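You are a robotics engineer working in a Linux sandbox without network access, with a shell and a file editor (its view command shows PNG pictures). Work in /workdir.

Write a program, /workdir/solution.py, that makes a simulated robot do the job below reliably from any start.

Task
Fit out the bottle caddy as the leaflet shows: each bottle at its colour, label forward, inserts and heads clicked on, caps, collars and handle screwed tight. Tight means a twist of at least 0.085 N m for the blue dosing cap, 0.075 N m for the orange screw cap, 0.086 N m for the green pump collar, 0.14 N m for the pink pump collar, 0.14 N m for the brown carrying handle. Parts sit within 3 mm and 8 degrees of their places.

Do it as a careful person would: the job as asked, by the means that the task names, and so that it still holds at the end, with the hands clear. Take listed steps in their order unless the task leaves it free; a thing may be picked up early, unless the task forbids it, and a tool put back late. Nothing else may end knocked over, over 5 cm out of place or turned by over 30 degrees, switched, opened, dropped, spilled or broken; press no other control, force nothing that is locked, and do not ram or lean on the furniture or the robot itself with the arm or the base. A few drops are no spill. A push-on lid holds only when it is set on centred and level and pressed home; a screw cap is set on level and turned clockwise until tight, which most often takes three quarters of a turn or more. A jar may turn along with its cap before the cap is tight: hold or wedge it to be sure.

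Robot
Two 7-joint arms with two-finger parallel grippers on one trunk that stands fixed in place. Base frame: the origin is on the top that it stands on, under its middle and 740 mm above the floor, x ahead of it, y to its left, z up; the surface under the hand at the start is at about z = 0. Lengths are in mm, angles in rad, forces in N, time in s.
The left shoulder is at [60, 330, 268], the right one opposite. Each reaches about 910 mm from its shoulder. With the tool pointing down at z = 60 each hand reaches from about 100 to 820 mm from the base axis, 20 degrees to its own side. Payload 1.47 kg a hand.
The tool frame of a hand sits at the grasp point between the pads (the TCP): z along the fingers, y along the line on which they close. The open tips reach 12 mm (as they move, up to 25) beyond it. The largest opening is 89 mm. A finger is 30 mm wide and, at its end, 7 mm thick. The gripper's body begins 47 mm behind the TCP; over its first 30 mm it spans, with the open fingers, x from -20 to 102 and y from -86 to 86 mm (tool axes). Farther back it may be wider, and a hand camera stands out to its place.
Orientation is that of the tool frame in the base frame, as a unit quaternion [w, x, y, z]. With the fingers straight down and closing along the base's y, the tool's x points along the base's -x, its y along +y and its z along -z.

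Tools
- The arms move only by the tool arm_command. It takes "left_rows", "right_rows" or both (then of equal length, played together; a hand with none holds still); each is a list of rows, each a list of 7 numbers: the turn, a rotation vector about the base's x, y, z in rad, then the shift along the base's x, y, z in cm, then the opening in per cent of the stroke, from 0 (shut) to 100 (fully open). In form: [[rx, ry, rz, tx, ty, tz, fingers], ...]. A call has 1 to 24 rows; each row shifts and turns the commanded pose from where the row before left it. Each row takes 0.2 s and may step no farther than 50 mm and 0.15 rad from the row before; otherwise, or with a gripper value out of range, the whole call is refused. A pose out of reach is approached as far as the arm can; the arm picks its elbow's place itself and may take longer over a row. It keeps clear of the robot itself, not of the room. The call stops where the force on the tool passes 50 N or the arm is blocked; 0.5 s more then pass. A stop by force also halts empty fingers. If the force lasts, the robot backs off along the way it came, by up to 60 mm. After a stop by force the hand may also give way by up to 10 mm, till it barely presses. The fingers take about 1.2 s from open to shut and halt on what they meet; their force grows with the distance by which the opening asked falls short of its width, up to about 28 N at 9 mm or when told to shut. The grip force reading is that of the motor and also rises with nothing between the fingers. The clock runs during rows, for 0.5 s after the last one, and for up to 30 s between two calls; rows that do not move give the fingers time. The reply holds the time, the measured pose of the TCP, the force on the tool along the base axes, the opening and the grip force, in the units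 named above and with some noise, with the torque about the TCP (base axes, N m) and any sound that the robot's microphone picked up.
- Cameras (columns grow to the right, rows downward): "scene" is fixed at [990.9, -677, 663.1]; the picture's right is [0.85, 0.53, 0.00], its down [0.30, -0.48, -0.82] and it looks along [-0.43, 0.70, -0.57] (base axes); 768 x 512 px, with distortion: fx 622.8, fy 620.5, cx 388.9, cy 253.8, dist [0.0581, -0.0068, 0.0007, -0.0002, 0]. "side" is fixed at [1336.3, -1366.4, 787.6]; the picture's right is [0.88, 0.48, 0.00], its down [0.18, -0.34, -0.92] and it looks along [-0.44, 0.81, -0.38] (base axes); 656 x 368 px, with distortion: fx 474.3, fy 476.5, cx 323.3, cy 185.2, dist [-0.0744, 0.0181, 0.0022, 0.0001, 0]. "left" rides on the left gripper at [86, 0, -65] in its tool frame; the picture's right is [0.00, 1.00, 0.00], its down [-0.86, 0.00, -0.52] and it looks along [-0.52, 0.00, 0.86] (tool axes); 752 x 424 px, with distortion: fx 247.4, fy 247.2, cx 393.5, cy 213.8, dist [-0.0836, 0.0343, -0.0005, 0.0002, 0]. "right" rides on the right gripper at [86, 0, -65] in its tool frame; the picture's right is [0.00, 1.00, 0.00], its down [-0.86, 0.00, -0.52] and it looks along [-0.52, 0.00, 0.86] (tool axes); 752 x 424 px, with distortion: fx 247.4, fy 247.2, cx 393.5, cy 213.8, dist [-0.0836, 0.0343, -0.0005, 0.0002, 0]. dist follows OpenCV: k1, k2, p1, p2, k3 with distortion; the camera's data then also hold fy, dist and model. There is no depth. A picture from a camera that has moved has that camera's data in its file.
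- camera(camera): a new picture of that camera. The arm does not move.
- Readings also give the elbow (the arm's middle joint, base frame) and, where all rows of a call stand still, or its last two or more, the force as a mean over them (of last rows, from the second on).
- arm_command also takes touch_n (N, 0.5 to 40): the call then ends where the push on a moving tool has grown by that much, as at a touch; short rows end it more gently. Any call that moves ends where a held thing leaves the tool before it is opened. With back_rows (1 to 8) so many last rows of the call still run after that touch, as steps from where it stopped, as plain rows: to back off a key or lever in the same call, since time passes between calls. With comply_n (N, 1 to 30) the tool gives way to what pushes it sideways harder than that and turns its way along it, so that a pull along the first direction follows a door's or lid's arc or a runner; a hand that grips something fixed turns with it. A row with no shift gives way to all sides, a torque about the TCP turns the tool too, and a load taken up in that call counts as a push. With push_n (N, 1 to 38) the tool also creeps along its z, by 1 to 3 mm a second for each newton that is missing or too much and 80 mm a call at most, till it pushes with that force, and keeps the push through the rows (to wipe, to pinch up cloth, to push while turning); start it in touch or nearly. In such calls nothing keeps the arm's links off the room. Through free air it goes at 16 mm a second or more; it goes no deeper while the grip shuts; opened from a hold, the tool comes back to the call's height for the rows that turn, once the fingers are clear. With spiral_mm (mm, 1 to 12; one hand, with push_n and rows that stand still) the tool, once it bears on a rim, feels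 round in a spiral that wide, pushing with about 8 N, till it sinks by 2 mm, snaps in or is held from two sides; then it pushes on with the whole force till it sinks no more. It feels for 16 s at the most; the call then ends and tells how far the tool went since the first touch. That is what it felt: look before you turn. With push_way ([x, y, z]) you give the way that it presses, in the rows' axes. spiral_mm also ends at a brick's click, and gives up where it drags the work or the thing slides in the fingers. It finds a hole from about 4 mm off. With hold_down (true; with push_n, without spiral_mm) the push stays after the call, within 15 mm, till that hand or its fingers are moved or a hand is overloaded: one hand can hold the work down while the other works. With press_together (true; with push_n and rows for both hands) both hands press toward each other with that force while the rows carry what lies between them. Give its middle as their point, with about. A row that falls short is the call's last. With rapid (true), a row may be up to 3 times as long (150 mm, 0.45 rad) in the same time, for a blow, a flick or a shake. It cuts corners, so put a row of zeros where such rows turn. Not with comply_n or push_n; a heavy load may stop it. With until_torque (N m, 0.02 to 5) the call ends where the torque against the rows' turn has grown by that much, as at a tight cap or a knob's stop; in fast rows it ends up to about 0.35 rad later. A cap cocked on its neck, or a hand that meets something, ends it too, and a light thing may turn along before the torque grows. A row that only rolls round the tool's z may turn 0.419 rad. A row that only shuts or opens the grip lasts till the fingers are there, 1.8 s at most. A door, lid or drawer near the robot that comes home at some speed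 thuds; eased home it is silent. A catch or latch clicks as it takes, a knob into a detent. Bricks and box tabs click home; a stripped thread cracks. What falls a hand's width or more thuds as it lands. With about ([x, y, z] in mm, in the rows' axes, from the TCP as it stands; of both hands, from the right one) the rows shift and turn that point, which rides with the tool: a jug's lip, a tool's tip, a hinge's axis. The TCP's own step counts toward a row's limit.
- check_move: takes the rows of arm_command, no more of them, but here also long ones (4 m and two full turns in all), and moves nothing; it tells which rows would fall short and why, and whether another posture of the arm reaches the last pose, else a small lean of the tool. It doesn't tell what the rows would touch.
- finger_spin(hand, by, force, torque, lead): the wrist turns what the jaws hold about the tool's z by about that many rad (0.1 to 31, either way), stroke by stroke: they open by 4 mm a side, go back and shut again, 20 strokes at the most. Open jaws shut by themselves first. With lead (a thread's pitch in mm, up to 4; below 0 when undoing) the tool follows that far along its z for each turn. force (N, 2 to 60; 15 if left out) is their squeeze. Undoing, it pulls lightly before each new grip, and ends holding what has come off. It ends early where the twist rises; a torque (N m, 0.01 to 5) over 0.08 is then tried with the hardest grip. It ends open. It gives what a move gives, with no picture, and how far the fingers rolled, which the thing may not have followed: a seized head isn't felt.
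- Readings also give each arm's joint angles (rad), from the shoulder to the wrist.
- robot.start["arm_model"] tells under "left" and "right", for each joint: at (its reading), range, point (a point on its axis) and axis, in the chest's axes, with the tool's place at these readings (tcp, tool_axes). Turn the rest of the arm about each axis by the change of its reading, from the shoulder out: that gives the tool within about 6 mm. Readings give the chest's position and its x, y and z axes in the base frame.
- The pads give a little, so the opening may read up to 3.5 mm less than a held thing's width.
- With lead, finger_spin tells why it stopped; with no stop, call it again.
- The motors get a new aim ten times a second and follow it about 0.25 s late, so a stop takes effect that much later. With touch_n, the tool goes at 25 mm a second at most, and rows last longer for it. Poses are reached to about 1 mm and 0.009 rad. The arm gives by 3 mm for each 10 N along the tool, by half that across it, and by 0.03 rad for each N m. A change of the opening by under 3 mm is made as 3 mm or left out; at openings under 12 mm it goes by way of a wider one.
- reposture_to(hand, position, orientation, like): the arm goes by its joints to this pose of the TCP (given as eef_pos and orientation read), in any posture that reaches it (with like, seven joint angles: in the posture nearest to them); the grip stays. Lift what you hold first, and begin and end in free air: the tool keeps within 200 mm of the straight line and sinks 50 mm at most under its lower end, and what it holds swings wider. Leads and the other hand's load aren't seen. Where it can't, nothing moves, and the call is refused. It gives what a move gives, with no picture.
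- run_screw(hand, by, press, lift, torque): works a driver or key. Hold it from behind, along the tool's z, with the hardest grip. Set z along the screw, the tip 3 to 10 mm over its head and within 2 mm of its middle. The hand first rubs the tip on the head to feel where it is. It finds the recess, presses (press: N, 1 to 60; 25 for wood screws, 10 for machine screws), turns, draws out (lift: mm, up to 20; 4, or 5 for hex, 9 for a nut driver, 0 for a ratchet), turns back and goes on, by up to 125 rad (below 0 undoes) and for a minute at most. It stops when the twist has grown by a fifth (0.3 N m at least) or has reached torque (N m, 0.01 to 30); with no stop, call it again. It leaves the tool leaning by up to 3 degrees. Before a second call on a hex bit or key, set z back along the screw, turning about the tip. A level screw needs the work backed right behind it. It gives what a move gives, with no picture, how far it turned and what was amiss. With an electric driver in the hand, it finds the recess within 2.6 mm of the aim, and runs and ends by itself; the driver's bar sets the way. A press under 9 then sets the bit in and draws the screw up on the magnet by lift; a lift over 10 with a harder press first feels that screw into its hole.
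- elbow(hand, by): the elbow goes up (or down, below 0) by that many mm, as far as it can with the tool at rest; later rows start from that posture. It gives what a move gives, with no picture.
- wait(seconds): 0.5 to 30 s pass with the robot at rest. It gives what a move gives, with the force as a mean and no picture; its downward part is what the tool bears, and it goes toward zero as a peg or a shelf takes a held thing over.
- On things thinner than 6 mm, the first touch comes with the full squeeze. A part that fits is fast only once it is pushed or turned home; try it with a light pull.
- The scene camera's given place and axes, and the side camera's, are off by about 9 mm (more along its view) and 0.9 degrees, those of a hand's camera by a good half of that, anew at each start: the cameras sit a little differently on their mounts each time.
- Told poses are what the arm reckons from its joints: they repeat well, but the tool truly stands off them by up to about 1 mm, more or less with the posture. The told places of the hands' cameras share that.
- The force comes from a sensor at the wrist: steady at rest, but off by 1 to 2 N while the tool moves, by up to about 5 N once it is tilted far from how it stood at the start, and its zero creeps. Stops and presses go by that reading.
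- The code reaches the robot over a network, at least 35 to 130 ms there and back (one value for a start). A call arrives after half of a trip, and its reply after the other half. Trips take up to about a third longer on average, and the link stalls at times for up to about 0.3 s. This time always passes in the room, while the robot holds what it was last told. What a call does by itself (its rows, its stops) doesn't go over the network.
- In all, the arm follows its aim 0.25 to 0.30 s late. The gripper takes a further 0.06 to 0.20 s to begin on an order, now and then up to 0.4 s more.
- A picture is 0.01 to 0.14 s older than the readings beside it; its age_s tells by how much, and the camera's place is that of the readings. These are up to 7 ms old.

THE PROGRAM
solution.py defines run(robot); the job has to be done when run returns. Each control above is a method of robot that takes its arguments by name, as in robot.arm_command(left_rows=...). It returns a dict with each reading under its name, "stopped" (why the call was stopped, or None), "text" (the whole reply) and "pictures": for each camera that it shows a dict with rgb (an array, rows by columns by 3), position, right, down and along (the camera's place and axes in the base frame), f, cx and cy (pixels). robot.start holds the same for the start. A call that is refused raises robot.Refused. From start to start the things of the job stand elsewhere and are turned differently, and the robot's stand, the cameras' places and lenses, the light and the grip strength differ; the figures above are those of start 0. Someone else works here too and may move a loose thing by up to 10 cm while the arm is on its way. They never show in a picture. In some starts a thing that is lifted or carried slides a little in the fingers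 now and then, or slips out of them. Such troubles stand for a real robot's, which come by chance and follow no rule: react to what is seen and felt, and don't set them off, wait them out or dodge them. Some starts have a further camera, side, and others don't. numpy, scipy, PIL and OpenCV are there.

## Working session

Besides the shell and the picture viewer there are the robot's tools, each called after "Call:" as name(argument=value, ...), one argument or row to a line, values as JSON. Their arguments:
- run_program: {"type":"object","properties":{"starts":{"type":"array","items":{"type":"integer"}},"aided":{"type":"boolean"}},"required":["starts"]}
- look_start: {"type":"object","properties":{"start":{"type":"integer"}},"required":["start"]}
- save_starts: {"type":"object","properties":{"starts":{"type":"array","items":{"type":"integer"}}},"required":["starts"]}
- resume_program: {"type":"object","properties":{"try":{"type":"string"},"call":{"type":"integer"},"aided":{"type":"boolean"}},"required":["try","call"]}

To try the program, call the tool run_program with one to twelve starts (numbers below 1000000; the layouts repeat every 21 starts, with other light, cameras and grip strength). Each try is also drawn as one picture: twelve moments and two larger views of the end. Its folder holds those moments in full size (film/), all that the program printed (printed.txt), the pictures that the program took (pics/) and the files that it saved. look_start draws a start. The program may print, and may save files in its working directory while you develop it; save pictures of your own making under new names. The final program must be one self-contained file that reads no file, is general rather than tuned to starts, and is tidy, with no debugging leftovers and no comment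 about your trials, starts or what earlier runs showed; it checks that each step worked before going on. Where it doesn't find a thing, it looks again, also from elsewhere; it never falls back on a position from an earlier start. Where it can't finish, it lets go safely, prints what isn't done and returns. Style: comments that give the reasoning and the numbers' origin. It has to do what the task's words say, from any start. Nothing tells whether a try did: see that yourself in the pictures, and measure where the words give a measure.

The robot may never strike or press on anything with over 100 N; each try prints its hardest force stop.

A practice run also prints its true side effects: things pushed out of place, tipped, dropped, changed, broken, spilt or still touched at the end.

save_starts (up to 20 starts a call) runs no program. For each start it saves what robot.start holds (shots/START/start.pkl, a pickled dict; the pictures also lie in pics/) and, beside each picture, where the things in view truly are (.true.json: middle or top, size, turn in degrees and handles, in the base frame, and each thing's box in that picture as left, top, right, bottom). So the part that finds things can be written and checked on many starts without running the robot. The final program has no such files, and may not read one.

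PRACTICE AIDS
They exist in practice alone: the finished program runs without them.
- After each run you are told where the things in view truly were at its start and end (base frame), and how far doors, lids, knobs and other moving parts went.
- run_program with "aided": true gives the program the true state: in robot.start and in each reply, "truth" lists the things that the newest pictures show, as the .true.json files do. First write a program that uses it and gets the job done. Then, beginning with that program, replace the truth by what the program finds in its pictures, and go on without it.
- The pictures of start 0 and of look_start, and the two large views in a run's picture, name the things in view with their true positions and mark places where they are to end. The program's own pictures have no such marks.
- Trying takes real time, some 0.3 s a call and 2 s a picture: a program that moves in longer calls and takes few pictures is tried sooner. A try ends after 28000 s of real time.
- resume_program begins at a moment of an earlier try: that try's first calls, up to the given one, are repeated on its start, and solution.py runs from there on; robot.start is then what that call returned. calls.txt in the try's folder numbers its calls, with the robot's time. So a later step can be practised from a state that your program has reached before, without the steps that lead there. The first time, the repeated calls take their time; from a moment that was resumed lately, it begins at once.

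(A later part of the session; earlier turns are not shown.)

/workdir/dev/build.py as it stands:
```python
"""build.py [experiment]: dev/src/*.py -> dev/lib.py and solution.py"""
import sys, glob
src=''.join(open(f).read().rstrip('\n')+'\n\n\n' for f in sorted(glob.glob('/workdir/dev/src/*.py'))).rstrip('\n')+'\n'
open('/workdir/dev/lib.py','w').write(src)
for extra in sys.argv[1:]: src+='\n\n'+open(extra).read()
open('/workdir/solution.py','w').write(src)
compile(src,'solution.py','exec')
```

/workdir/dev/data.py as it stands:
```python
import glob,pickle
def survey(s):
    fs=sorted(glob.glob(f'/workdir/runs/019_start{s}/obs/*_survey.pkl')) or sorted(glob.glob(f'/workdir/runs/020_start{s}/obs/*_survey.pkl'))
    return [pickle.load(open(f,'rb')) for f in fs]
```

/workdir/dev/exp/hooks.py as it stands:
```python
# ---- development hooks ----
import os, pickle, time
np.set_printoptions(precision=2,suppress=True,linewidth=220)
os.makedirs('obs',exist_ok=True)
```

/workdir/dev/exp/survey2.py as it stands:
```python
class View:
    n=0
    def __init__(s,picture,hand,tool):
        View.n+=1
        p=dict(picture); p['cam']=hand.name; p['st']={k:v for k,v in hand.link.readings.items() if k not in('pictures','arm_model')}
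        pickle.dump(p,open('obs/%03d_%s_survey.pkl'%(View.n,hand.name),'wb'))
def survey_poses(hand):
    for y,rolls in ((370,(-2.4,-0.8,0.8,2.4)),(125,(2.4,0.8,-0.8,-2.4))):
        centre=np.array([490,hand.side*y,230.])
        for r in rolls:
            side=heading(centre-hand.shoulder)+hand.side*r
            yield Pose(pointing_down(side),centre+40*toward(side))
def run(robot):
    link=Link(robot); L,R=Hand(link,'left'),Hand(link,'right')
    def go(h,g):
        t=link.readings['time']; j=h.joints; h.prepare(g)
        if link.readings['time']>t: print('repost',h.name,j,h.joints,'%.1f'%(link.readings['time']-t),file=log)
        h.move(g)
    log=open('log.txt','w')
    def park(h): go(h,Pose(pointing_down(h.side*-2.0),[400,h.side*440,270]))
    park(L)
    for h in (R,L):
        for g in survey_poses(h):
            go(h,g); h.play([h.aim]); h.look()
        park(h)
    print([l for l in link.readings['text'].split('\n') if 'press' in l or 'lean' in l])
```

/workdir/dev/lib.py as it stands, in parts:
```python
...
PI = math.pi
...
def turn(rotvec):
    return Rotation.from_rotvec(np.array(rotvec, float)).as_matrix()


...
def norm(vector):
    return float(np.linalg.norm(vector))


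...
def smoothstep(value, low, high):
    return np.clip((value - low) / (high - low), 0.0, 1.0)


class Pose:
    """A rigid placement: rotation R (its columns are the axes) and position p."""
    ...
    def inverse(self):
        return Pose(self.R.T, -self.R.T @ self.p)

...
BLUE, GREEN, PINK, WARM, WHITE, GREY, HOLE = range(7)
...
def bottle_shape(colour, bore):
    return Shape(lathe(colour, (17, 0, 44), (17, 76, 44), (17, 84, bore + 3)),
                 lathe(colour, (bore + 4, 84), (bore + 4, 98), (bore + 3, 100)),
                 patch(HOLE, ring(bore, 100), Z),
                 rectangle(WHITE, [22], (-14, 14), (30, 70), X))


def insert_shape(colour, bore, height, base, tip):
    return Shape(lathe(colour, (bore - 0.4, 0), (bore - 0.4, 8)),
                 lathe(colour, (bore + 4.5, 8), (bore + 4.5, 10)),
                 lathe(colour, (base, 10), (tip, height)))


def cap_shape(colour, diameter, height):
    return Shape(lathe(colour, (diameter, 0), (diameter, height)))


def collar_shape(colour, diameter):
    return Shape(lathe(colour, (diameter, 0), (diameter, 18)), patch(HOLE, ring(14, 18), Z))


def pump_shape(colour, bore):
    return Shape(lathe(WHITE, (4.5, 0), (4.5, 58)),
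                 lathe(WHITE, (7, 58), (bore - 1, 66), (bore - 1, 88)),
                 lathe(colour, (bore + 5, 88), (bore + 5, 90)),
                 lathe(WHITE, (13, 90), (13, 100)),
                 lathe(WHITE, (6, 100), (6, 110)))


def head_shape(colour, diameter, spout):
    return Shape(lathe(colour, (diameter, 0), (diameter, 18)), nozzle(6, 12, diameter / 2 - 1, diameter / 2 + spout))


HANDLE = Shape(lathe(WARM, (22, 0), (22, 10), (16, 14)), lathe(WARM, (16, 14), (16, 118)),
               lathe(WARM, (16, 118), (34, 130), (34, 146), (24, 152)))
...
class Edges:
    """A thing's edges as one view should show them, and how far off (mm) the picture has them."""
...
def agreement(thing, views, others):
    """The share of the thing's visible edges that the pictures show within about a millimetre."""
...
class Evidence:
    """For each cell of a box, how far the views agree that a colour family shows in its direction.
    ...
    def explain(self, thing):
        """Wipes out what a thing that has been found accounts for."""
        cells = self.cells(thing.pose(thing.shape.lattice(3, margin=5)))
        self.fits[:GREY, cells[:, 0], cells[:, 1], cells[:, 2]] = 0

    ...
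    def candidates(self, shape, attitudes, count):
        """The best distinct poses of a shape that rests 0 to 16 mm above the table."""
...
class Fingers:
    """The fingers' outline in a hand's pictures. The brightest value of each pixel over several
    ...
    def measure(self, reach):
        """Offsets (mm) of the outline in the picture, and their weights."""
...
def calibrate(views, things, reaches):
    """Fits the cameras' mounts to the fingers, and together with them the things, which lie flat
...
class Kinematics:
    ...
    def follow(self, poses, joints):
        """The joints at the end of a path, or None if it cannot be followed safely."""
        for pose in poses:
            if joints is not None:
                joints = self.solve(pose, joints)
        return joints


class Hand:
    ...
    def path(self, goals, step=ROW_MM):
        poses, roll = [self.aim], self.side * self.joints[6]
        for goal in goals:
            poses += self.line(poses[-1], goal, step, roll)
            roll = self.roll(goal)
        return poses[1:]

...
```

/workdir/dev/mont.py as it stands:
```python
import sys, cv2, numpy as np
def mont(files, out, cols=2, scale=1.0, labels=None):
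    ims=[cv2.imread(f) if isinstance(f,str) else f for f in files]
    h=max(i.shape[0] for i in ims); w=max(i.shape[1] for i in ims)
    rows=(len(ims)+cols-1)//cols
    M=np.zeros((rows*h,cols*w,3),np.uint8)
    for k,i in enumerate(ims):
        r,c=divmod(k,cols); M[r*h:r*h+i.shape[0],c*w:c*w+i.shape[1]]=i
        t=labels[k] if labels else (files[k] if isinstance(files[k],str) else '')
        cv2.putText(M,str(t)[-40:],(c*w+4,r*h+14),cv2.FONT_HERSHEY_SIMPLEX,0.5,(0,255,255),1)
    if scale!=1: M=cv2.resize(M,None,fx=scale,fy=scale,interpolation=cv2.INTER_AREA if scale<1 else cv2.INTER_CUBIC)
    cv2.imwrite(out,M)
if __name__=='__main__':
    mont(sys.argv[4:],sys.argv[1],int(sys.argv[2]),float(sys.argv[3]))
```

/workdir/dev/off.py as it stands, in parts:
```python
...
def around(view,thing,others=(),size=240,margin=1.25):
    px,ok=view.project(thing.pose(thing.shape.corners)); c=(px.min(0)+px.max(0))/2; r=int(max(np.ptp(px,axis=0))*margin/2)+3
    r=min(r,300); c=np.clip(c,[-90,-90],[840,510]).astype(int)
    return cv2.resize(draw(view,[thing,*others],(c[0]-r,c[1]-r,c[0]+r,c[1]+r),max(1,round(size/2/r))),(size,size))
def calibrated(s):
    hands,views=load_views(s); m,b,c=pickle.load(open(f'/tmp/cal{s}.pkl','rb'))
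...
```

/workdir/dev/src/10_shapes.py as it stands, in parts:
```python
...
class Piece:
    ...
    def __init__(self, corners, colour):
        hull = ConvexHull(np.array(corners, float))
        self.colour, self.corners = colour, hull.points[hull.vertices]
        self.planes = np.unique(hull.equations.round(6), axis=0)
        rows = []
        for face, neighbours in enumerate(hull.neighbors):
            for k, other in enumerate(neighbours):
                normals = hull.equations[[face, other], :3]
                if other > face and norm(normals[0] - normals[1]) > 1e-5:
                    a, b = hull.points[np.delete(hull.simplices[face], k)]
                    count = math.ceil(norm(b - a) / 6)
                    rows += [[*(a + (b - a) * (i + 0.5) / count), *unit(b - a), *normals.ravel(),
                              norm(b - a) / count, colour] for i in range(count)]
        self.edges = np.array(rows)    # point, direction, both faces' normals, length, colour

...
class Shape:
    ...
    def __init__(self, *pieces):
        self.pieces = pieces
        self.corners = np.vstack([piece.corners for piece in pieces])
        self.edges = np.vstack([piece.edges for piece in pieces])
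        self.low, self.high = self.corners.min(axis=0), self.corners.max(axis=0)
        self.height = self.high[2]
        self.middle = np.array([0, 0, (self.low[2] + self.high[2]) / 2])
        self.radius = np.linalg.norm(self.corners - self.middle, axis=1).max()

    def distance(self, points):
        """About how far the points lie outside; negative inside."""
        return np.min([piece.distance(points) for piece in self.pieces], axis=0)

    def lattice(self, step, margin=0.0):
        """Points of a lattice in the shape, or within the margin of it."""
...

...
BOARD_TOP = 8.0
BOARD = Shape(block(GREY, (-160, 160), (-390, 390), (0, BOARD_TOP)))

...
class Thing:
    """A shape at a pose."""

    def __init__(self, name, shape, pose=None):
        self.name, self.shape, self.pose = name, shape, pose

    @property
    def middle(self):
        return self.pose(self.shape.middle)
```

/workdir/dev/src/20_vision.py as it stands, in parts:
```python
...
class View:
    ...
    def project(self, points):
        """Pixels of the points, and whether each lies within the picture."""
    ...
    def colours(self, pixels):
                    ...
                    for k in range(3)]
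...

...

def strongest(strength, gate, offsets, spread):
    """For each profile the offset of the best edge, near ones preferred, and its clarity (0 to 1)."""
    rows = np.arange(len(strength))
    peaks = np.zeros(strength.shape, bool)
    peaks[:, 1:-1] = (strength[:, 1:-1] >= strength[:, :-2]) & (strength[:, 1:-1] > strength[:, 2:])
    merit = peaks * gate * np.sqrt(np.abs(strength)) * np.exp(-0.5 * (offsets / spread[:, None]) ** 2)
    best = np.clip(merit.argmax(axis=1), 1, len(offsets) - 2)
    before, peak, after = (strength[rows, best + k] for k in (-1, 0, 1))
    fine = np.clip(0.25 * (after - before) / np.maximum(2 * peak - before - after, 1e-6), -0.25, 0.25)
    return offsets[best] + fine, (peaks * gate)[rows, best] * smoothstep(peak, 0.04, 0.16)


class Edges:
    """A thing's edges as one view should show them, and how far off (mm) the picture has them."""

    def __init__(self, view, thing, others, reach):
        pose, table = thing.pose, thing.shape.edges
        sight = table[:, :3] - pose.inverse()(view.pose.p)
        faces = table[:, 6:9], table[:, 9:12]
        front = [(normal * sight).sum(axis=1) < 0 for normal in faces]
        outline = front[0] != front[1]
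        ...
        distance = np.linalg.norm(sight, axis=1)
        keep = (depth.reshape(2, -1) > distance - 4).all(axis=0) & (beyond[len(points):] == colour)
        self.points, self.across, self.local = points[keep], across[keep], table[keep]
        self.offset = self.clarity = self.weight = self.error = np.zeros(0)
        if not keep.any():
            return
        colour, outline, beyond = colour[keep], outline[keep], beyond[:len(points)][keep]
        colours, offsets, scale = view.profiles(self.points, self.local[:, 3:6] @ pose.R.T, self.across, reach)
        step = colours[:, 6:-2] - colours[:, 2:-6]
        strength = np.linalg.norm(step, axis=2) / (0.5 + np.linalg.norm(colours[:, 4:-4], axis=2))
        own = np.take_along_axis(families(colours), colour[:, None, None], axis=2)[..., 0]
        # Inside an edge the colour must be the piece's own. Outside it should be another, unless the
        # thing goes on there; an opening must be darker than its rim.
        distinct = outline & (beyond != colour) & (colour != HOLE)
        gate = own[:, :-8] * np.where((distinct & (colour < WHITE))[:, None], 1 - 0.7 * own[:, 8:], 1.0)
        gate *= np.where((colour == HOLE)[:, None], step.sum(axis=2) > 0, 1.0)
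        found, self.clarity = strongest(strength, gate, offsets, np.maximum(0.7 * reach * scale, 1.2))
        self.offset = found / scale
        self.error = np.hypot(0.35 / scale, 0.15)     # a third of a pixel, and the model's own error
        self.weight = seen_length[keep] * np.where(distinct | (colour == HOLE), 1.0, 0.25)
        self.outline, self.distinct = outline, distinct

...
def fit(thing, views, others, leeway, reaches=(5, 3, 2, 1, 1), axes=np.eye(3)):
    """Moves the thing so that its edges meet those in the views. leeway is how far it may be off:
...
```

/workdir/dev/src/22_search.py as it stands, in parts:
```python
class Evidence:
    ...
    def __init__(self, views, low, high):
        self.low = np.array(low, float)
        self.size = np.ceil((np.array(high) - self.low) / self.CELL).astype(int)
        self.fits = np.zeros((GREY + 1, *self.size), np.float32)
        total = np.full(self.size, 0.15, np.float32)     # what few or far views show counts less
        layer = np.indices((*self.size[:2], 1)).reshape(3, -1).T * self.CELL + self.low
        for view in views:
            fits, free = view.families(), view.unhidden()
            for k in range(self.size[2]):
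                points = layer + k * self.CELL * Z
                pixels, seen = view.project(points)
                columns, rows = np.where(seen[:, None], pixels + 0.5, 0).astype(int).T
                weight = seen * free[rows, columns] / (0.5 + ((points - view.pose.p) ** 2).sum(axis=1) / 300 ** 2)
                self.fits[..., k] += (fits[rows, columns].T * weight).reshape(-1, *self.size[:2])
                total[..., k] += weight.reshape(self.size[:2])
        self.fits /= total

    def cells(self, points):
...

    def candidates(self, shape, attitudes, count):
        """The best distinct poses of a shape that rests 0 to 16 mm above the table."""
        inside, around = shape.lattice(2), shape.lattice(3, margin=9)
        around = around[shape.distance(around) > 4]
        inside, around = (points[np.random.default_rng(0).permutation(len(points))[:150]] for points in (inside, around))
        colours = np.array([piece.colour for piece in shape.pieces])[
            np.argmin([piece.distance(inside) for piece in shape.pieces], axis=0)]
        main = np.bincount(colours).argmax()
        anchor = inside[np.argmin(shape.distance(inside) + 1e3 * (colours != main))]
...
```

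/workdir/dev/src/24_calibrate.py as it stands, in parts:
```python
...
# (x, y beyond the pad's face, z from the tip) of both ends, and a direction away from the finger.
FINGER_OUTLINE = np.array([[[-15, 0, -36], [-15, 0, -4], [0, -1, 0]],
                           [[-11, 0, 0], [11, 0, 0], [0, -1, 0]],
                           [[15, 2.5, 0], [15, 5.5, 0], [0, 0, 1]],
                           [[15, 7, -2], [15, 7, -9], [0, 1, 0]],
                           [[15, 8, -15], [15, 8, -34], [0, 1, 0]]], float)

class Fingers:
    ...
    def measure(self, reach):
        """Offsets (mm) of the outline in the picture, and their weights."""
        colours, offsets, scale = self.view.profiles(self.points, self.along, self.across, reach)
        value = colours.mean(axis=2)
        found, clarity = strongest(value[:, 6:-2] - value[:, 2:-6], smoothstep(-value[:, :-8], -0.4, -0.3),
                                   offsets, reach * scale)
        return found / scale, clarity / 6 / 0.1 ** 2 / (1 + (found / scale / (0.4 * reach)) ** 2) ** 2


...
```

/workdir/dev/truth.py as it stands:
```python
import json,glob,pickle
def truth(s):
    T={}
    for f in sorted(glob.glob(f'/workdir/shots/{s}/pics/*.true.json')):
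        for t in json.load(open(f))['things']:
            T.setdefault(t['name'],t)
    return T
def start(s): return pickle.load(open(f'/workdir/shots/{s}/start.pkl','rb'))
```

```bash
cd /workdir; python - <<'E'
p='/workdir/dev/src/20_vision.py'; s=open(p).read()
a=s.index('def strongest'); b=s.index('class Edges')
s=s[:a]+'''def best_edges(colours, gate, offsets, spread):
    """For each profile the offset of the best edge, near ones preferred, and its clarity (0 to 1).
    The lens blurs light, not the stored values, so edges are placed with the gamma undone."""
    step, rise = (np.linalg.norm(values[:, 6:-2] - values[:, 2:-6], axis=2) for values in (colours, colours ** 2.2))
    step /= 0.5 + np.linalg.norm(colours[:, 4:-4], axis=2)
    peaks = np.zeros(rise.shape)
    peaks[:, 1:-1] = gate[:, 1:-1] * (rise[:, 1:-1] >= rise[:, :-2]) * (rise[:, 1:-1] > rise[:, 2:])
    merit = peaks * np.sqrt(step) * np.exp(-0.5 * (offsets / spread[:, None]) ** 2)
    rows, best = np.arange(len(rise)), np.clip(merit.argmax(axis=1), 1, len(offsets) - 2)
    before, peak, after = (rise[rows, best + k] for k in (-1, 0, 1))
    fine = np.clip(0.25 * (after - before) / np.maximum(2 * peak - before - after, 1e-6), -0.25, 0.25)
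    return offsets[best] + fine, peaks[rows, best] * smoothstep(step[rows, best], 0.03, 0.12)


'''+s[b:]
s=s.replace('''        step = colours[:, 6:-2] - colours[:, 2:-6]
        strength = np.linalg.norm(step, axis=2) / (0.5 + np.linalg.norm(colours[:, 4:-4], axis=2))
''','')
s=s.replace("step.sum(axis=2) > 0, 1.0)","(colours[:, 6:-2] - colours[:, 2:-6]).sum(axis=2) > 0, 1.0)")
s=s.replace("strongest(strength, gate, offsets,","best_edges(colours, gate, offsets,")
open(p,'w').write(s)
p='/workdir/dev/src/24_calibrate.py'; s=open(p).read()
s=s.replace('''        value = colours.mean(axis=2)
        found, clarity = strongest(value[:, 6:-2] - value[:, 2:-6], smoothstep(-value[:, :-8], -0.4, -0.3),
                                   offsets, reach * scale)
''','''        dark_inside = smoothstep(-colours[:, :-8].mean(axis=2), -0.45, -0.3)
        found, clarity = best_edges(colours, dark_inside, offsets, reach * scale)
''')
open(p,'w').write(s)
E
cat > dev/src/26_parts.py <<'E'
class Part(Thing):
    """A loose part. lying lists the tilts at which it may rest, in degrees."""

    def __init__(self, name, shape, colour, lying):
        super().__init__(name, shape)
        self.kind, self.colour, self.lying = name.split()[-1], colour, lying

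    def attitudes(self):
        """Its resting attitudes, so closely spaced that no point is over 4 mm from one of them."""
        rolls = np.arange(0, PI / 2, PI / 12) if self.kind == "bottle" else [0.0]
        headings = np.linspace(0, 2 * PI, math.ceil(PI * self.shape.radius / 4), endpoint=False)
        return [turn(Z * roll) for roll in rolls] + [
            turn(Z * side) @ turn(Y * math.radians(tilt)) for tilt in self.lying for side in headings]

    def search(self, evidence, views, others):
        """Fits the best candidates to the pictures, keeps the best of them and tells how well it fits."""
        results = []
        for score, pose in evidence.candidates(self.shape, self.attitudes(), 4):
            self.pose = pose
            results.append((fit(self, best_views(views, self.middle, 8), others, [6, 6, 4, 0.2, 0.2, 0.2]), score, self.pose))
        return results


def best_views(views, point, count):
    """The nearest views that have the point in the picture."""
    seeing = [view for view in views if view.project(point)[1]]
    return sorted(seeing, key=lambda view: norm(view.pose.p - point))[:count]


def make_parts():
    """All parts, the large ones first: each one found is ruled out for those that follow."""
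    small = (30, 60, 90)
    return {part.name: part for part in [
        Part("blue bottle", bottle_shape(BLUE, 25), BLUE, [90]),
        Part("green bottle", bottle_shape(GREEN, 17), GREEN, [90]),
        Part("orange bottle", bottle_shape(WARM, 20), WARM, [90]),
        Part("pink bottle", bottle_shape(PINK, 29), PINK, [90]),
        Part("brown handle", HANDLE, WARM, [85]),
        Part("blue cap", cap_shape(BLUE, 36.7, 31), BLUE, [90]),
        Part("orange cap", cap_shape(WARM, 31.7, 28), WARM, [90]),
        Part("pink collar", collar_shape(PINK, 40.8), PINK, small),
        Part("green collar", collar_shape(GREEN, 28.8), GREEN, small),
        Part("pink pump", pump_shape(PINK, 29), PINK, [80]),
        Part("green pump", pump_shape(GREEN, 17), GREEN, [85]),
        Part("pink head", head_shape(PINK, 26, 12), PINK, small),
        Part("green head", head_shape(GREEN, 16, 3), GREEN, small),
        Part("blue insert", insert_shape(BLUE, 25, 21, 15.6, 14), BLUE, small),
        Part("orange insert", insert_shape(WARM, 20, 18, 11.4, 9.5), WARM, small)]}
E
python dev/build.py dev/exp/hooks.py dev/exp/survey2.py
cat >> dev/off.py <<'E'
NAMES={'blue bottle':'blue bottle','green bottle':'green bottle','orange bottle':'orange bottle','pink bottle':'pink bottle','brown handle':'brown carrying handle','blue cap':'blue dosing cap','orange cap':'orange screw cap','pink collar':'pink pump collar','green collar':'green pump collar','pink pump':'thick foam pump','green pump':'thin spray pump','pink head':'pink foam head','green head':'green spray head','blue insert':'pale blue pour spout','orange insert':'pale orange dropper plug'}
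def boxmid(p): return p.pose((p.shape.low+p.shape.high)/2)
E
cat > /tmp/t4.py <<'E'
import sys; sys.path.insert(0,'/workdir/dev')
from off import *
s=int(sys.argv[1])
hands,views,board,caddy=calibrated(s)
ev=Evidence(views,(190,-520,2),(740,520,126)); ev.explain(caddy)
found=[caddy]; T=truth(s); ims=[]
for n,p in make_parts().items():
    t=time.time(); r=p.search(ev,views,found); t=time.time()-t
    if not r: print(n,'none'); continue
    best=max(r,key=lambda x:x[0]); p.pose=best[2]; tr=T[NAMES[n]]
    print('%-14s'%n,'%.1fs'%t,' '.join('%.2f/%.2f'%x[:2] for x in r),boxmid(p)-tr['centre'],'tilt %.0f/%d'%(np.degrees(p.pose.tilt),tr['tilt']))
    found.append(p); ev.explain(p)
    ims+=[around(v,p,size=200) for v in best_views(views,p.middle,6)[::2]]
mont(ims,'/workdir/view/a.png',9,1,labels=['']*99)
E
python /tmp/t2.py 0; python /tmp/t4.py 0
```

```text
0 board [ 1.02 -0.88] 0.39 caddy 0.57 0.70 [ 0.65 -0.82] [ 0.65 -0.82] 0.3 t0.6 [ 4.2  2.4 -3.4  0.1 -0.2 -0.2] [ 3.3 -0.8 -7.1 -0.1  0.   0.1]
blue bottle    1.7s 0.12/0.57 0.11/0.52 0.07/0.46 0.06/0.45 [-8.1  12.88  9.51] tilt 91/90Traceback (most recent call last):
  File "/tmp/t4.py", line 8, in <module>
    t=time.time(); r=p.search(ev,views,found); t=time.time()-t
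                     ~~~~~~~~^^^^^^^^^^^^^^^^
  File "/workdir/dev/lib.py", line 663, in search
    for score, pose in evidence.candidates(self.shape, self.attitudes(), 4):
                       ~~~~~~~~~~~~~~~~~~~^^^^^^^^^^^^^^^^^^^^^^^^^^^^^^^^^
  File "/workdir/dev/lib.py", line 548, in candidates
    scores = self.fits[colours, a[0], a[1], a[2]].mean(axis=1) - self.fits[main, b[0], b[1], b[2]].mean(axis=1)
             ~~~~~~~~~^^^^^^^^^^^^^^^^^^^^^^^^^^^
IndexError: index 6 is out of bounds for axis 0 with size 6
```

View /workdir/view/a.png

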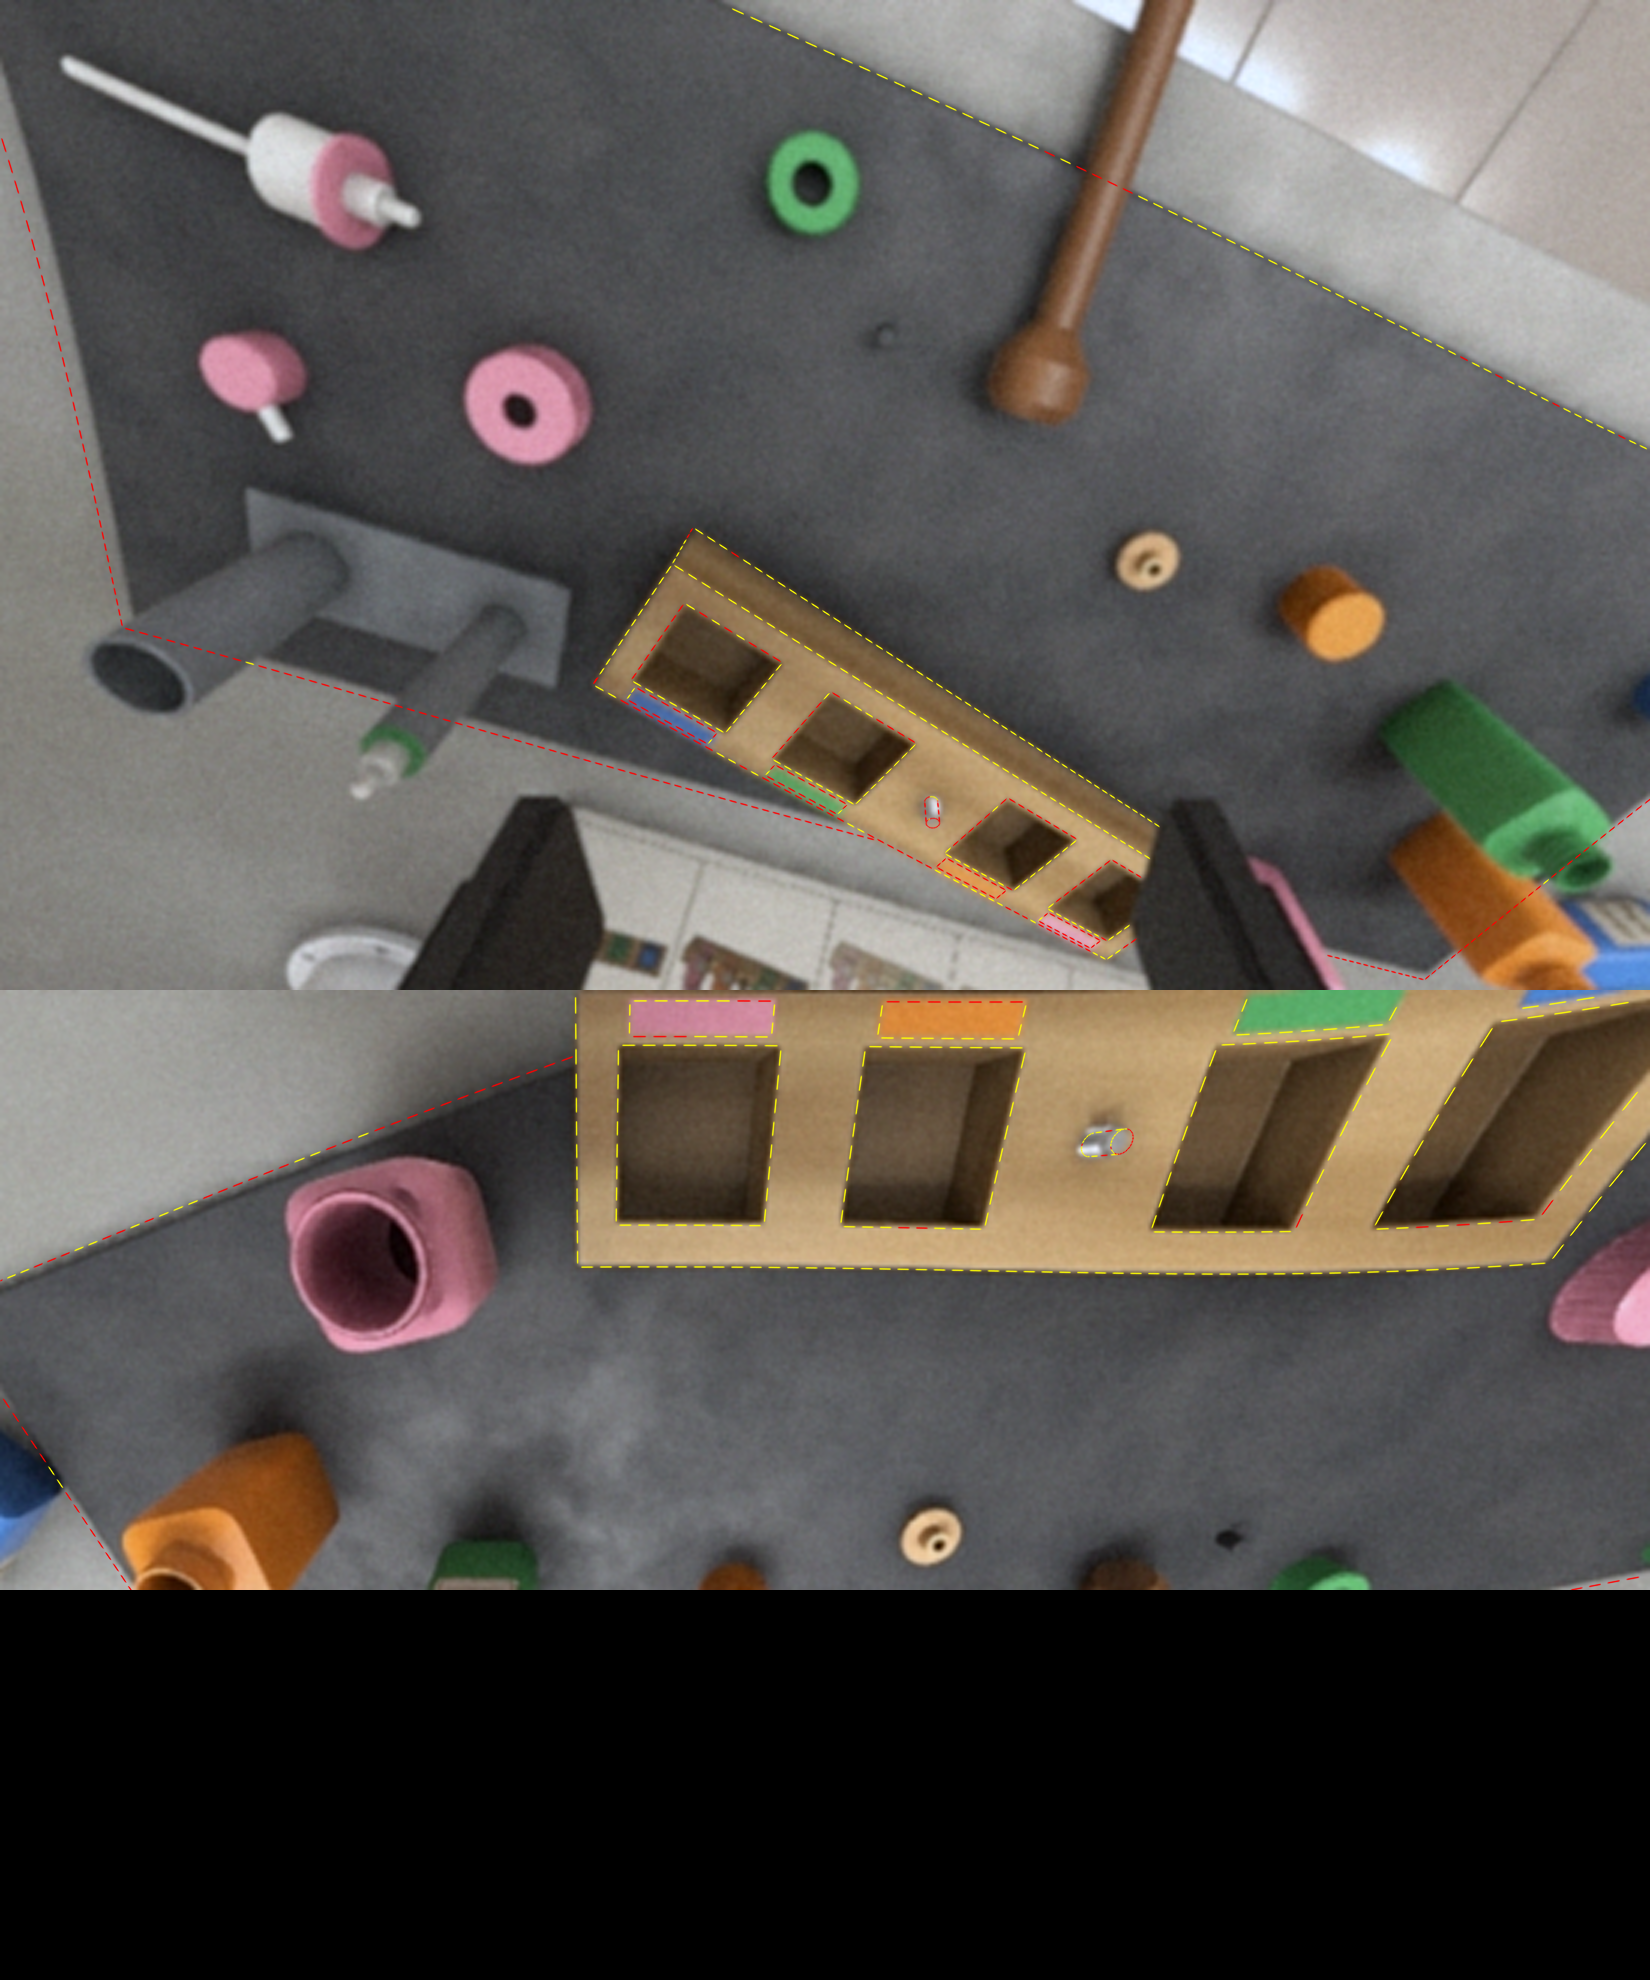

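```bash
cd /workdir; python - <<'E'
p='/workdir/dev/src/10_shapes.py'; s=open(p).read()
s=s.replace('''        self.planes = np.unique''','''        self.solid = hull.volume > 0.1 * hull.area
        self.planes = np.unique''')
s=s.replace('''        self.pieces = pieces
''','''        self.pieces, self.solids = pieces, [piece for piece in pieces if piece.solid]
''')
s=s.replace("np.min([piece.distance(points) for piece in self.pieces], axis=0)","np.min([piece.distance(points) for piece in self.solids], axis=0)")
s=s.replace('''    @property
    def middle(self):
        return self.pose(self.shape.middle)
''','''    @property
    def middle(self):
        return self.pose(self.shape.middle)

    def distance(self, points):
        return self.shape.distance(self.pose.inverse()(points))

    def covers(self, points, margin=0.0):
        """Whether the points lie above or below this flat-lying box, or within a margin of it."""
        return (np.abs(self.pose.inverse()(points)) - self.shape.high)[..., :2].max(axis=-1) < margin
''')
open(p,'w').write(s)
p='/workdir/dev/src/22_search.py'; s=open(p).read()
s=s.replace("self.fits /= total","self.fits /= total\n        self.fits **= 2")
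a=s.index('    def candidates')
s=s[:a]+'''    def candidates(self, shape, attitudes, board, raised, count):
        """The best distinct poses of a shape that rests on the board or the table, or is raised
        above them by so much at the most."""
        inside, around = shape.lattice(2), shape.lattice(3, margin=9)
        around = around[shape.distance(around) > 4]
        inside, around = (points[np.random.default_rng(0).permutation(len(points))[:200]] for points in (inside, around))
        colours = np.array([piece.colour for piece in shape.solids])[
            np.argmin([piece.distance(inside) for piece in shape.solids], axis=0)]
        main = np.bincount(colours).argmax()
        anchor = inside[np.argmin(shape.distance(inside) + 1e3 * (colours != main))]
        seeds = np.argwhere(self.fits[main] > 0.12) * self.CELL + self.low
        lowest_floor, highest_floor = (BOARD_TOP * board.covers(seeds, way * shape.radius) for way in (-1, 1))
        found = []
        for R in attitudes:
            lowest = (shape.corners @ R.T)[:, 2].min()
            origins = seeds - R @ anchor
            origins = origins[(origins[:, 2] + lowest > lowest_floor - 2.5) & (origins[:, 2] + lowest < highest_floor + raised + 2.5)]
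            if len(origins):
                above = around[(around @ R.T)[:, 2] > lowest + 2]
                a, b = (np.moveaxis(self.cells(origins[:, None] + points @ R.T), -1, 0) for points in (inside, above))
                scores = self.fits[colours, a[0], a[1], a[2]].mean(axis=1) - self.fits[main, b[0], b[1], b[2]].mean(axis=1)
                for _ in range(3):
                    best = origins[scores.argmax()]
                    found.append((scores.max(), Pose(R, best)))
                    scores[np.linalg.norm(origins - best, axis=1) < 25] = -1
        chosen, ends = [], [shape.middle * 0, shape.middle * 2]
        for score, pose in sorted(found, key=lambda pair: -pair[0]):
            if len(chosen) < count and all(np.abs(pose(ends) - other(ends)).max() > 4 + 0.2 * shape.height for _, other in chosen):
                chosen.append((score, pose))
        return chosen
'''
open(p,'w').write(s)
p='/workdir/dev/src/26_parts.py'; s=open(p).read()
s=s.replace("def search(self, evidence, views, others)","def search(self, evidence, views, board, others)").replace("self.attitudes(), 4)","self.attitudes(), board, 10 if self.kind == 'pump' else 0, 4)")
open(p,'w').write(s)
E
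python dev/build.py dev/exp/hooks.py dev/exp/survey2.py; sed -i 's/p.search(ev,views,found)/p.search(ev,views,board,found)/' /tmp/t4.py;  python /tmp/t4.py 0
```

```text
blue bottle    1.1s 0.19/0.55 0.17/0.54 0.07/0.44 0.06/0.44 [-1.18 -0.07  4.93] tilt 90/90
green bottle   0.9s 0.30/0.58 0.03/0.35 0.07/0.34 0.04/0.34 [ 0.21 -1.81  1.44] tilt 0/0
orange bottle  1.8s 0.46/0.63 0.05/0.38 0.08/0.36 0.05/0.35 [-1.32  1.62 -0.07] tilt 1/0
pink bottle    1.2s 0.47/0.51 0.07/0.32 0.05/0.31 0.07/0.30 [-0.12  0.88 -0.22] tilt 1/0
brown handle   1.5s 0.56/0.68 0.10/0.41 0.06/0.40 0.09/0.40 [-0.51 -0.8  -1.75] tilt 82/82
blue cap       0.4s 0.15/0.71 0.14/0.70 0.11/0.69 0.13/0.69 [1.74 0.17 1.6 ] tilt 89/0
orange cap     0.5s 0.24/0.71 0.36/0.71 0.31/0.70 0.30/0.70 [-0.27  0.07 -1.24] tilt 91/0
pink collar    0.7s 0.57/0.58 0.09/0.51 0.14/0.50 0.13/0.48 [ 0.35 -0.47 -1.77] tilt 1/0
green collar   0.5s 0.71/0.75 0.18/0.74 0.30/0.71 0.17/0.71 [-0.34 -0.82 -1.5 ] tilt 3/0
pink pump      2.9s 0.43/0.55 0.11/0.46 0.06/0.45 0.06/0.44 [0.76 0.24 1.9 ] tilt 81/83
green pump     3.1s 0.05/0.42 0.11/0.42 0.11/0.41 0.11/0.40 [ 15.12 -32.95 -55.81] tilt 84/0
pink head      0.6s 0.29/0.54 0.11/0.51 0.15/0.50 0.09/0.49 [12.36  3.2  -1.39] tilt 2/0
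green head     0.4s 0.25/0.57 0.29/0.53 0.22/0.53 0.21/0.53 [-0.99 -1.72 -0.67] tilt 90/0
blue insert    0.6s 0.37/0.75 0.29/0.71 0.26/0.71 0.30/0.70 [-1.81  0.7  -1.8 ] tilt 33/29
orange insert  1.0s 0.43/0.61 0.47/0.60 0.24/0.59 0.21/0.57 [ 0.18 -0.41  1.05] tilt 19/0
```

```bash
cd /workdir; cat > /tmp/t5.py <<'E'
import sys; sys.path.insert(0,'/workdir/dev')
from off import *
import collections
W=float(sys.argv[1])
om=Fingers.measure
def m(self,reach):
    o,w=om(self,reach); return o,w*W
Fingers.measure=m
for s in map(int,sys.argv[2:]):
    hands,views,board,caddy=calibrated(s); T=truth(s); P=make_parts(); th=[caddy]
    for n in ('blue cap','orange cap','pink collar','green collar'):
        t=T[NAMES[n]]
        if t['tilt']==0: P[n].pose=Pose(None,[*t['centre'][:2],t['foot_top_z'][0]]); th.append(P[n])
    calibrate(views,th,(3,2,2,1.5,1,1))
    fit(board,views,th,[5,5,1e-3,1e-5,1e-5,.1],(3,2,2))
    out=[]
    for h in hands.values():
        acc=collections.defaultdict(list)
        for v in views:
          if v.hand is h:
            e=Edges(v,board,th,4)
            ok=(e.clarity>.5)&e.outline&(e.local[:,2]>7)
            acc['bx']+=list((e.offset)[ok&(np.abs(e.local[:,0])>159)]); acc['by']+=list((e.offset)[ok&(np.abs(e.local[:,1])>389)])
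        o,w=Fingers([v for v in views if v.hand is h]).measure(2)
        o=o.reshape(2,5,6).mean(2)
        out.append(' '.join('%s %4.1f'%(k,np.median(a)) for k,a in acc.items())+' '+str(o.mean(0))+str((o[0]-o[1])[[0,3]]/2))
        print(*o.mean(0),file=open('/tmp/fing.txt','a'))
    print(s,' | '.join(out),' '.join('%.2f'%agreement(t,views,[u for u in th if u is not t]) for t in th))
E
rm -f /tmp/fing.txt; (python /tmp/t5.py 0.01 0 1 2 3 4 5 > /tmp/o1 2>&1 & python /tmp/t5.py 0.01 6 7 8 9 10 > /tmp/o2 2>&1; wait); cat /tmp/o1 /tmp/o2; python -c "
import numpy as np; a=np.loadtxt('/tmp/fing.txt'); print(a.mean(0),a.std(0))"
```

```text
0 bx -0.5 by -2.1 [-0.3  -0.2   0.05  0.74  0.83][0.02 0.01] | bx -0.9 by -1.4 [ 0.05  0.08 -0.33  0.27  0.3 ][ 0.05 -0.08] 0.71 0.38 0.60 0.49 0.53
1 bx -1.2 by -1.7 [-0.13  0.3   0.09  0.39  0.36][-0.39  0.26] | bx -0.4 by -0.7 [-0.31 -0.37 -0.24  0.8   0.31][-0.2   0.15] 0.65 0.37 0.52 0.56 0.42
2 bx -0.8 by -0.7 [-0.3   0.28  0.24  0.55  0.42][-0.18  0.24] | bx -0.4 by -1.3 [-0.31 -0.37 -0.29  0.81  0.55][-0.12  0.07] 0.69 0.37 0.50 0.61 0.64
3 bx -0.5 by -0.1 [-0.36 -0.47 -0.36  0.89  0.66][ 0.46 -0.36] | bx -1.1 by -0.8 [-0.69 -0.34  0.53  1.28  0.7 ][ 0.15 -0.21] 0.60 0.35 0.44 0.57 0.59
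4 bx -0.5 by -0.6 [-0.41 -0.33 -0.02  0.9   0.39][-0.34  0.3 ] | bx -0.6 by -0.9 [-0.17 -0.36 -0.55  0.6   0.57][-0.11  0.1 ] 0.68 0.55 0.58 0.69 0.61
5 bx -0.9 by -2.4 [-0.01  0.78  0.37  0.13 -0.12][-0.22  0.22] | bx -0.2 by -1.0 [-0.07  0.34  0.01  0.21  0.35][-0.03 -0.11] 0.63 0.46 0.47 0.67
6 bx -0.6 by -0.4 [-0.14 -0.28 -0.39  0.64  0.61][-0.37  0.45] | bx -0.9 by -0.4 [-0.31 -0.27 -0.08  0.84  0.65][-0.16  0.15] 0.68 0.60 0.60 0.48 0.53
7 bx -1.0 by -0.8 [ 0.06 -0.17 -0.63  0.33  0.07][-0.25  0.24] | bx -0.2 by -1.2 [-0.25 -0.11 -0.04  0.69  0.19][-0.29  0.2 ] 0.70 0.46 0.48 0.49 0.56
8 bx -0.8 by -2.1 [-0.33  0.07  0.23  0.77  0.29][-0.81  0.76] | bx -1.2 by -1.3 [-0.17  0.27  0.23  0.52  0.48][-0.13  0.12] 0.70 0.36 0.40 0.59 0.56
9 bx -0.9 by -0.4 [-0.04 -0.51 -0.97  0.39  0.18][ 0.16 -0.09] | bx -0.9 by -1.3 [-0.14  0.37  0.15  0.39  0.08][-0.12  0.14] 0.63 0.37 0.52 0.52 0.58
10 bx -0.8 by -0.6 [-0.18 -0.04 -0.1   0.54  0.4 ][-0.3   0.36] | bx -0.5 by -0.8 [-0.41 -0.03  0.25  0.92  0.76][-0.33  0.23] 0.66 0.43 0.59 0.49 0.53
[-0.22314785 -0.06289499 -0.08320951  0.61769595  0.41105021] [0.1706668  0.32893047 0.35153944 0.27262899 0.2373395 ]
```

```bash
cd /workdir; python - <<'E'
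p='/workdir/dev/src/24_calibrate.py'; s=open(p).read()
s=s.replace("[[-15, 0, -36], [-15, 0, -4]","[[-15, 0.25, -36], [-15, 0.25, -4]").replace("[[15, 7, -2], [15, 7, -9]","[[15, 7.7, -2], [15, 7.7, -9]").replace("[[15, 8, -15], [15, 8, -34]","[[15, 8.55, -15], [15, 8.55, -34]")
open(p,'w').write(s)
p='/workdir/dev/src/10_shapes.py'; s=open(p).read()
s=s.replace("(-160, 160), (-390, 390)","(-159.3, 159.3), (-389, 389)")
open(p,'w').write(s)
p='/workdir/dev/src/26_parts.py'; s=open(p).read()
a=s.index('    def attitudes'); b=s.index('def best_views')
s=s[:a]+'''    def attitudes(self, tilt):
        """Its attitudes at one tilt, so closely spaced that no point is over 4 mm from one of them."""
        if tilt == 0:
            return [turn(Z * roll) for roll in (np.arange(0, PI / 2, PI / 12) if self.kind == "bottle" else [0.0])]
        headings = np.linspace(0, 2 * PI, math.ceil(PI * self.shape.radius / 4), endpoint=False)
        return [turn(Z * side) @ turn(Y * math.radians(tilt)) for side in headings]

    def search(self, evidence, views, board, others):
        """Fits the best candidates to the pictures, keeps the best of them and tells how well it fits."""
        results = []
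        candidates = [candidate for tilt in (0, *self.lying) for candidate in
                      evidence.candidates(self.shape, self.attitudes(tilt), board, 10 if self.kind == "pump" else 0, 3)]
        for score, pose in candidates:
            if score > 0.75 * max(score for score, _ in candidates):
                self.pose = pose
                results.append((fit(self, best_views(views, self.middle, 8), others, [6, 6, 4, 0.2, 0.2, 0.2]), score, self.pose))
        return results


'''+s[b:]
open(p,'w').write(s)
E
python dev/build.py dev/exp/hooks.py dev/exp/survey2.py; (python /tmp/t2.py 0 1 2 3 4 5 > /tmp/o1 2>&1 & python /tmp/t2.py 6 7 8 9 10 > /tmp/o2 2>&1; wait); cat /tmp/o1 /tmp/o2 | cut -c1-100; sed -i "s|' '.join('%.2f/%.2f'%x\[:2\] for x in r)|' '.join('%.2f/%.2f/%.0f'%(*x[:2],np.degrees(x[2].tilt)) for x in sorted(r,key=lambda x:-x[0])[:3])|" /tmp/t4.py; python /tmp/t4.py 0
```

```text
0 board [ 2.03 -1.94] 0.54 caddy 0.56 0.69 [ 0.44 -0.86] [ 0.44 -0.86] 0.3 t0.6 [ 4.8  2.3 -3.7  0.1
1 board [ 2.03 -2.63] 0.53 caddy 0.62 0.66 [-1.05  1.77] [-0.05 -0.23] -0.1 t0.6 [ 2.2  0.6 -3.8 -0.
2 board [ 0.75 -0.88] 0.64 caddy 0.57 0.68 [-3.2   1.65] [0.8  0.65] -0.3 t0.6 [ 0.  -0.6  1.9 -0.4 
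3 board [-1.17 -1.95] 0.57 caddy 0.54 0.60 [-2.27  0.03] [-0.27 -0.97] -0.2 t0.5 [-2.   3.7  3.   0.
4 board [ 0.09 -1.82] 0.60 caddy 0.71 0.66 [-0.08  0.86] [-0.08 -0.14] 0.4 t0.6 [ 3.1  3.3 -1.7 -0.7
5 board [-0.1  -1.97] 0.63 caddy 0.46 0.53 [-1.38  0.99] [-0.38 -1.01] 0.1 t0.5 [-1.8  2.6  1.  -0.4
6 board [-0.01 -0.86] 0.54 caddy 0.69 0.63 [-0.95  1.29] [ 0.05 -0.71] -0.1 t0.5 [ 4.1 -2.1 -1.1  0.
7 board [-0.06 -1.18] 0.54 caddy 0.65 0.72 [-1.56  1.3 ] [-0.56 -0.7 ] -0.0 t0.5 [-2.2  4.3  5.1 -0.
8 board [-0.56 -1.68] 0.57 caddy 0.53 0.67 [-0.62  0.54] [-0.62  0.54] 0.2 t0.5 [-1.2 -0.5 10.9  0. 
9 board [-0.67 -0.92] 0.53 caddy 0.51 0.58 [0.72 1.45] [-0.28  0.45] -0.7 t0.6 [-1.3  5.   2.6 -0.  
10 board [ 1.61 -0.64] 0.53 caddy 0.59 0.65 [0.7  0.96] [-0.3  -0.04] -0.2 t0.5 [ 0.1  1.6  4.9 -0.1
blue bottle    1.0s 0.20/0.54/90 0.12/0.54/90 0.06/0.44/87 [-1.19 -0.15  4.87] tilt 90/90
green bottle   0.6s 0.31/0.58/0 [ 0.05 -1.78  1.35] tilt 0/0
orange bottle  1.6s 0.51/0.62/1 [-1.46  1.4  -0.24] tilt 1/0
pink bottle    0.8s 0.41/0.51/1 [ 0.35  0.85 -0.44] tilt 1/0
brown handle   1.2s 0.55/0.68/82 [-0.46 -0.77 -1.44] tilt 82/82
blue cap       0.5s 0.58/0.61/1 0.15/0.71/89 0.15/0.70/89 [-0.17  0.49 -2.9 ] tilt 1/0
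orange cap     0.5s 0.69/0.67/0 0.35/0.70/91 0.32/0.70/89 [-0.34 -0.22 -1.54] tilt 0/0
pink collar    0.7s 0.59/0.59/2 0.15/0.50/31 0.14/0.54/32 [ 0.33 -0.52 -1.54] tilt 2/0
green collar   1.1s 0.73/0.74/3 0.31/0.72/87 0.22/0.74/86 [-0.29 -0.9  -1.22] tilt 3/0
pink pump      3.1s 0.45/0.54/81 0.10/0.46/79 0.07/0.46/82 [0.88 0.13 1.8 ] tilt 81/83
green pump     3.1s 0.11/0.41/84 0.11/0.41/86 0.05/0.42/86 [ 14.72 -32.9  -55.61] tilt 84/0
pink head      0.6s 0.32/0.54/1 0.13/0.55/33 0.12/0.52/26 [12.32  3.29 -1.37] tilt 1/0
green head     1.0s 0.42/0.54/4 0.35/0.51/23 0.29/0.52/88 [ 3.86 -1.02 -1.93] tilt 4/0
blue insert    1.4s 0.43/0.75/28 0.31/0.72/60 0.30/0.71/28 [-0.51  0.57  0.3 ] tilt 28/29
orange insert  1.8s 0.54/0.58/1 0.51/0.61/14 0.44/0.62/28 [ 0.02 -0.23 -0.85] tilt 1/0
```

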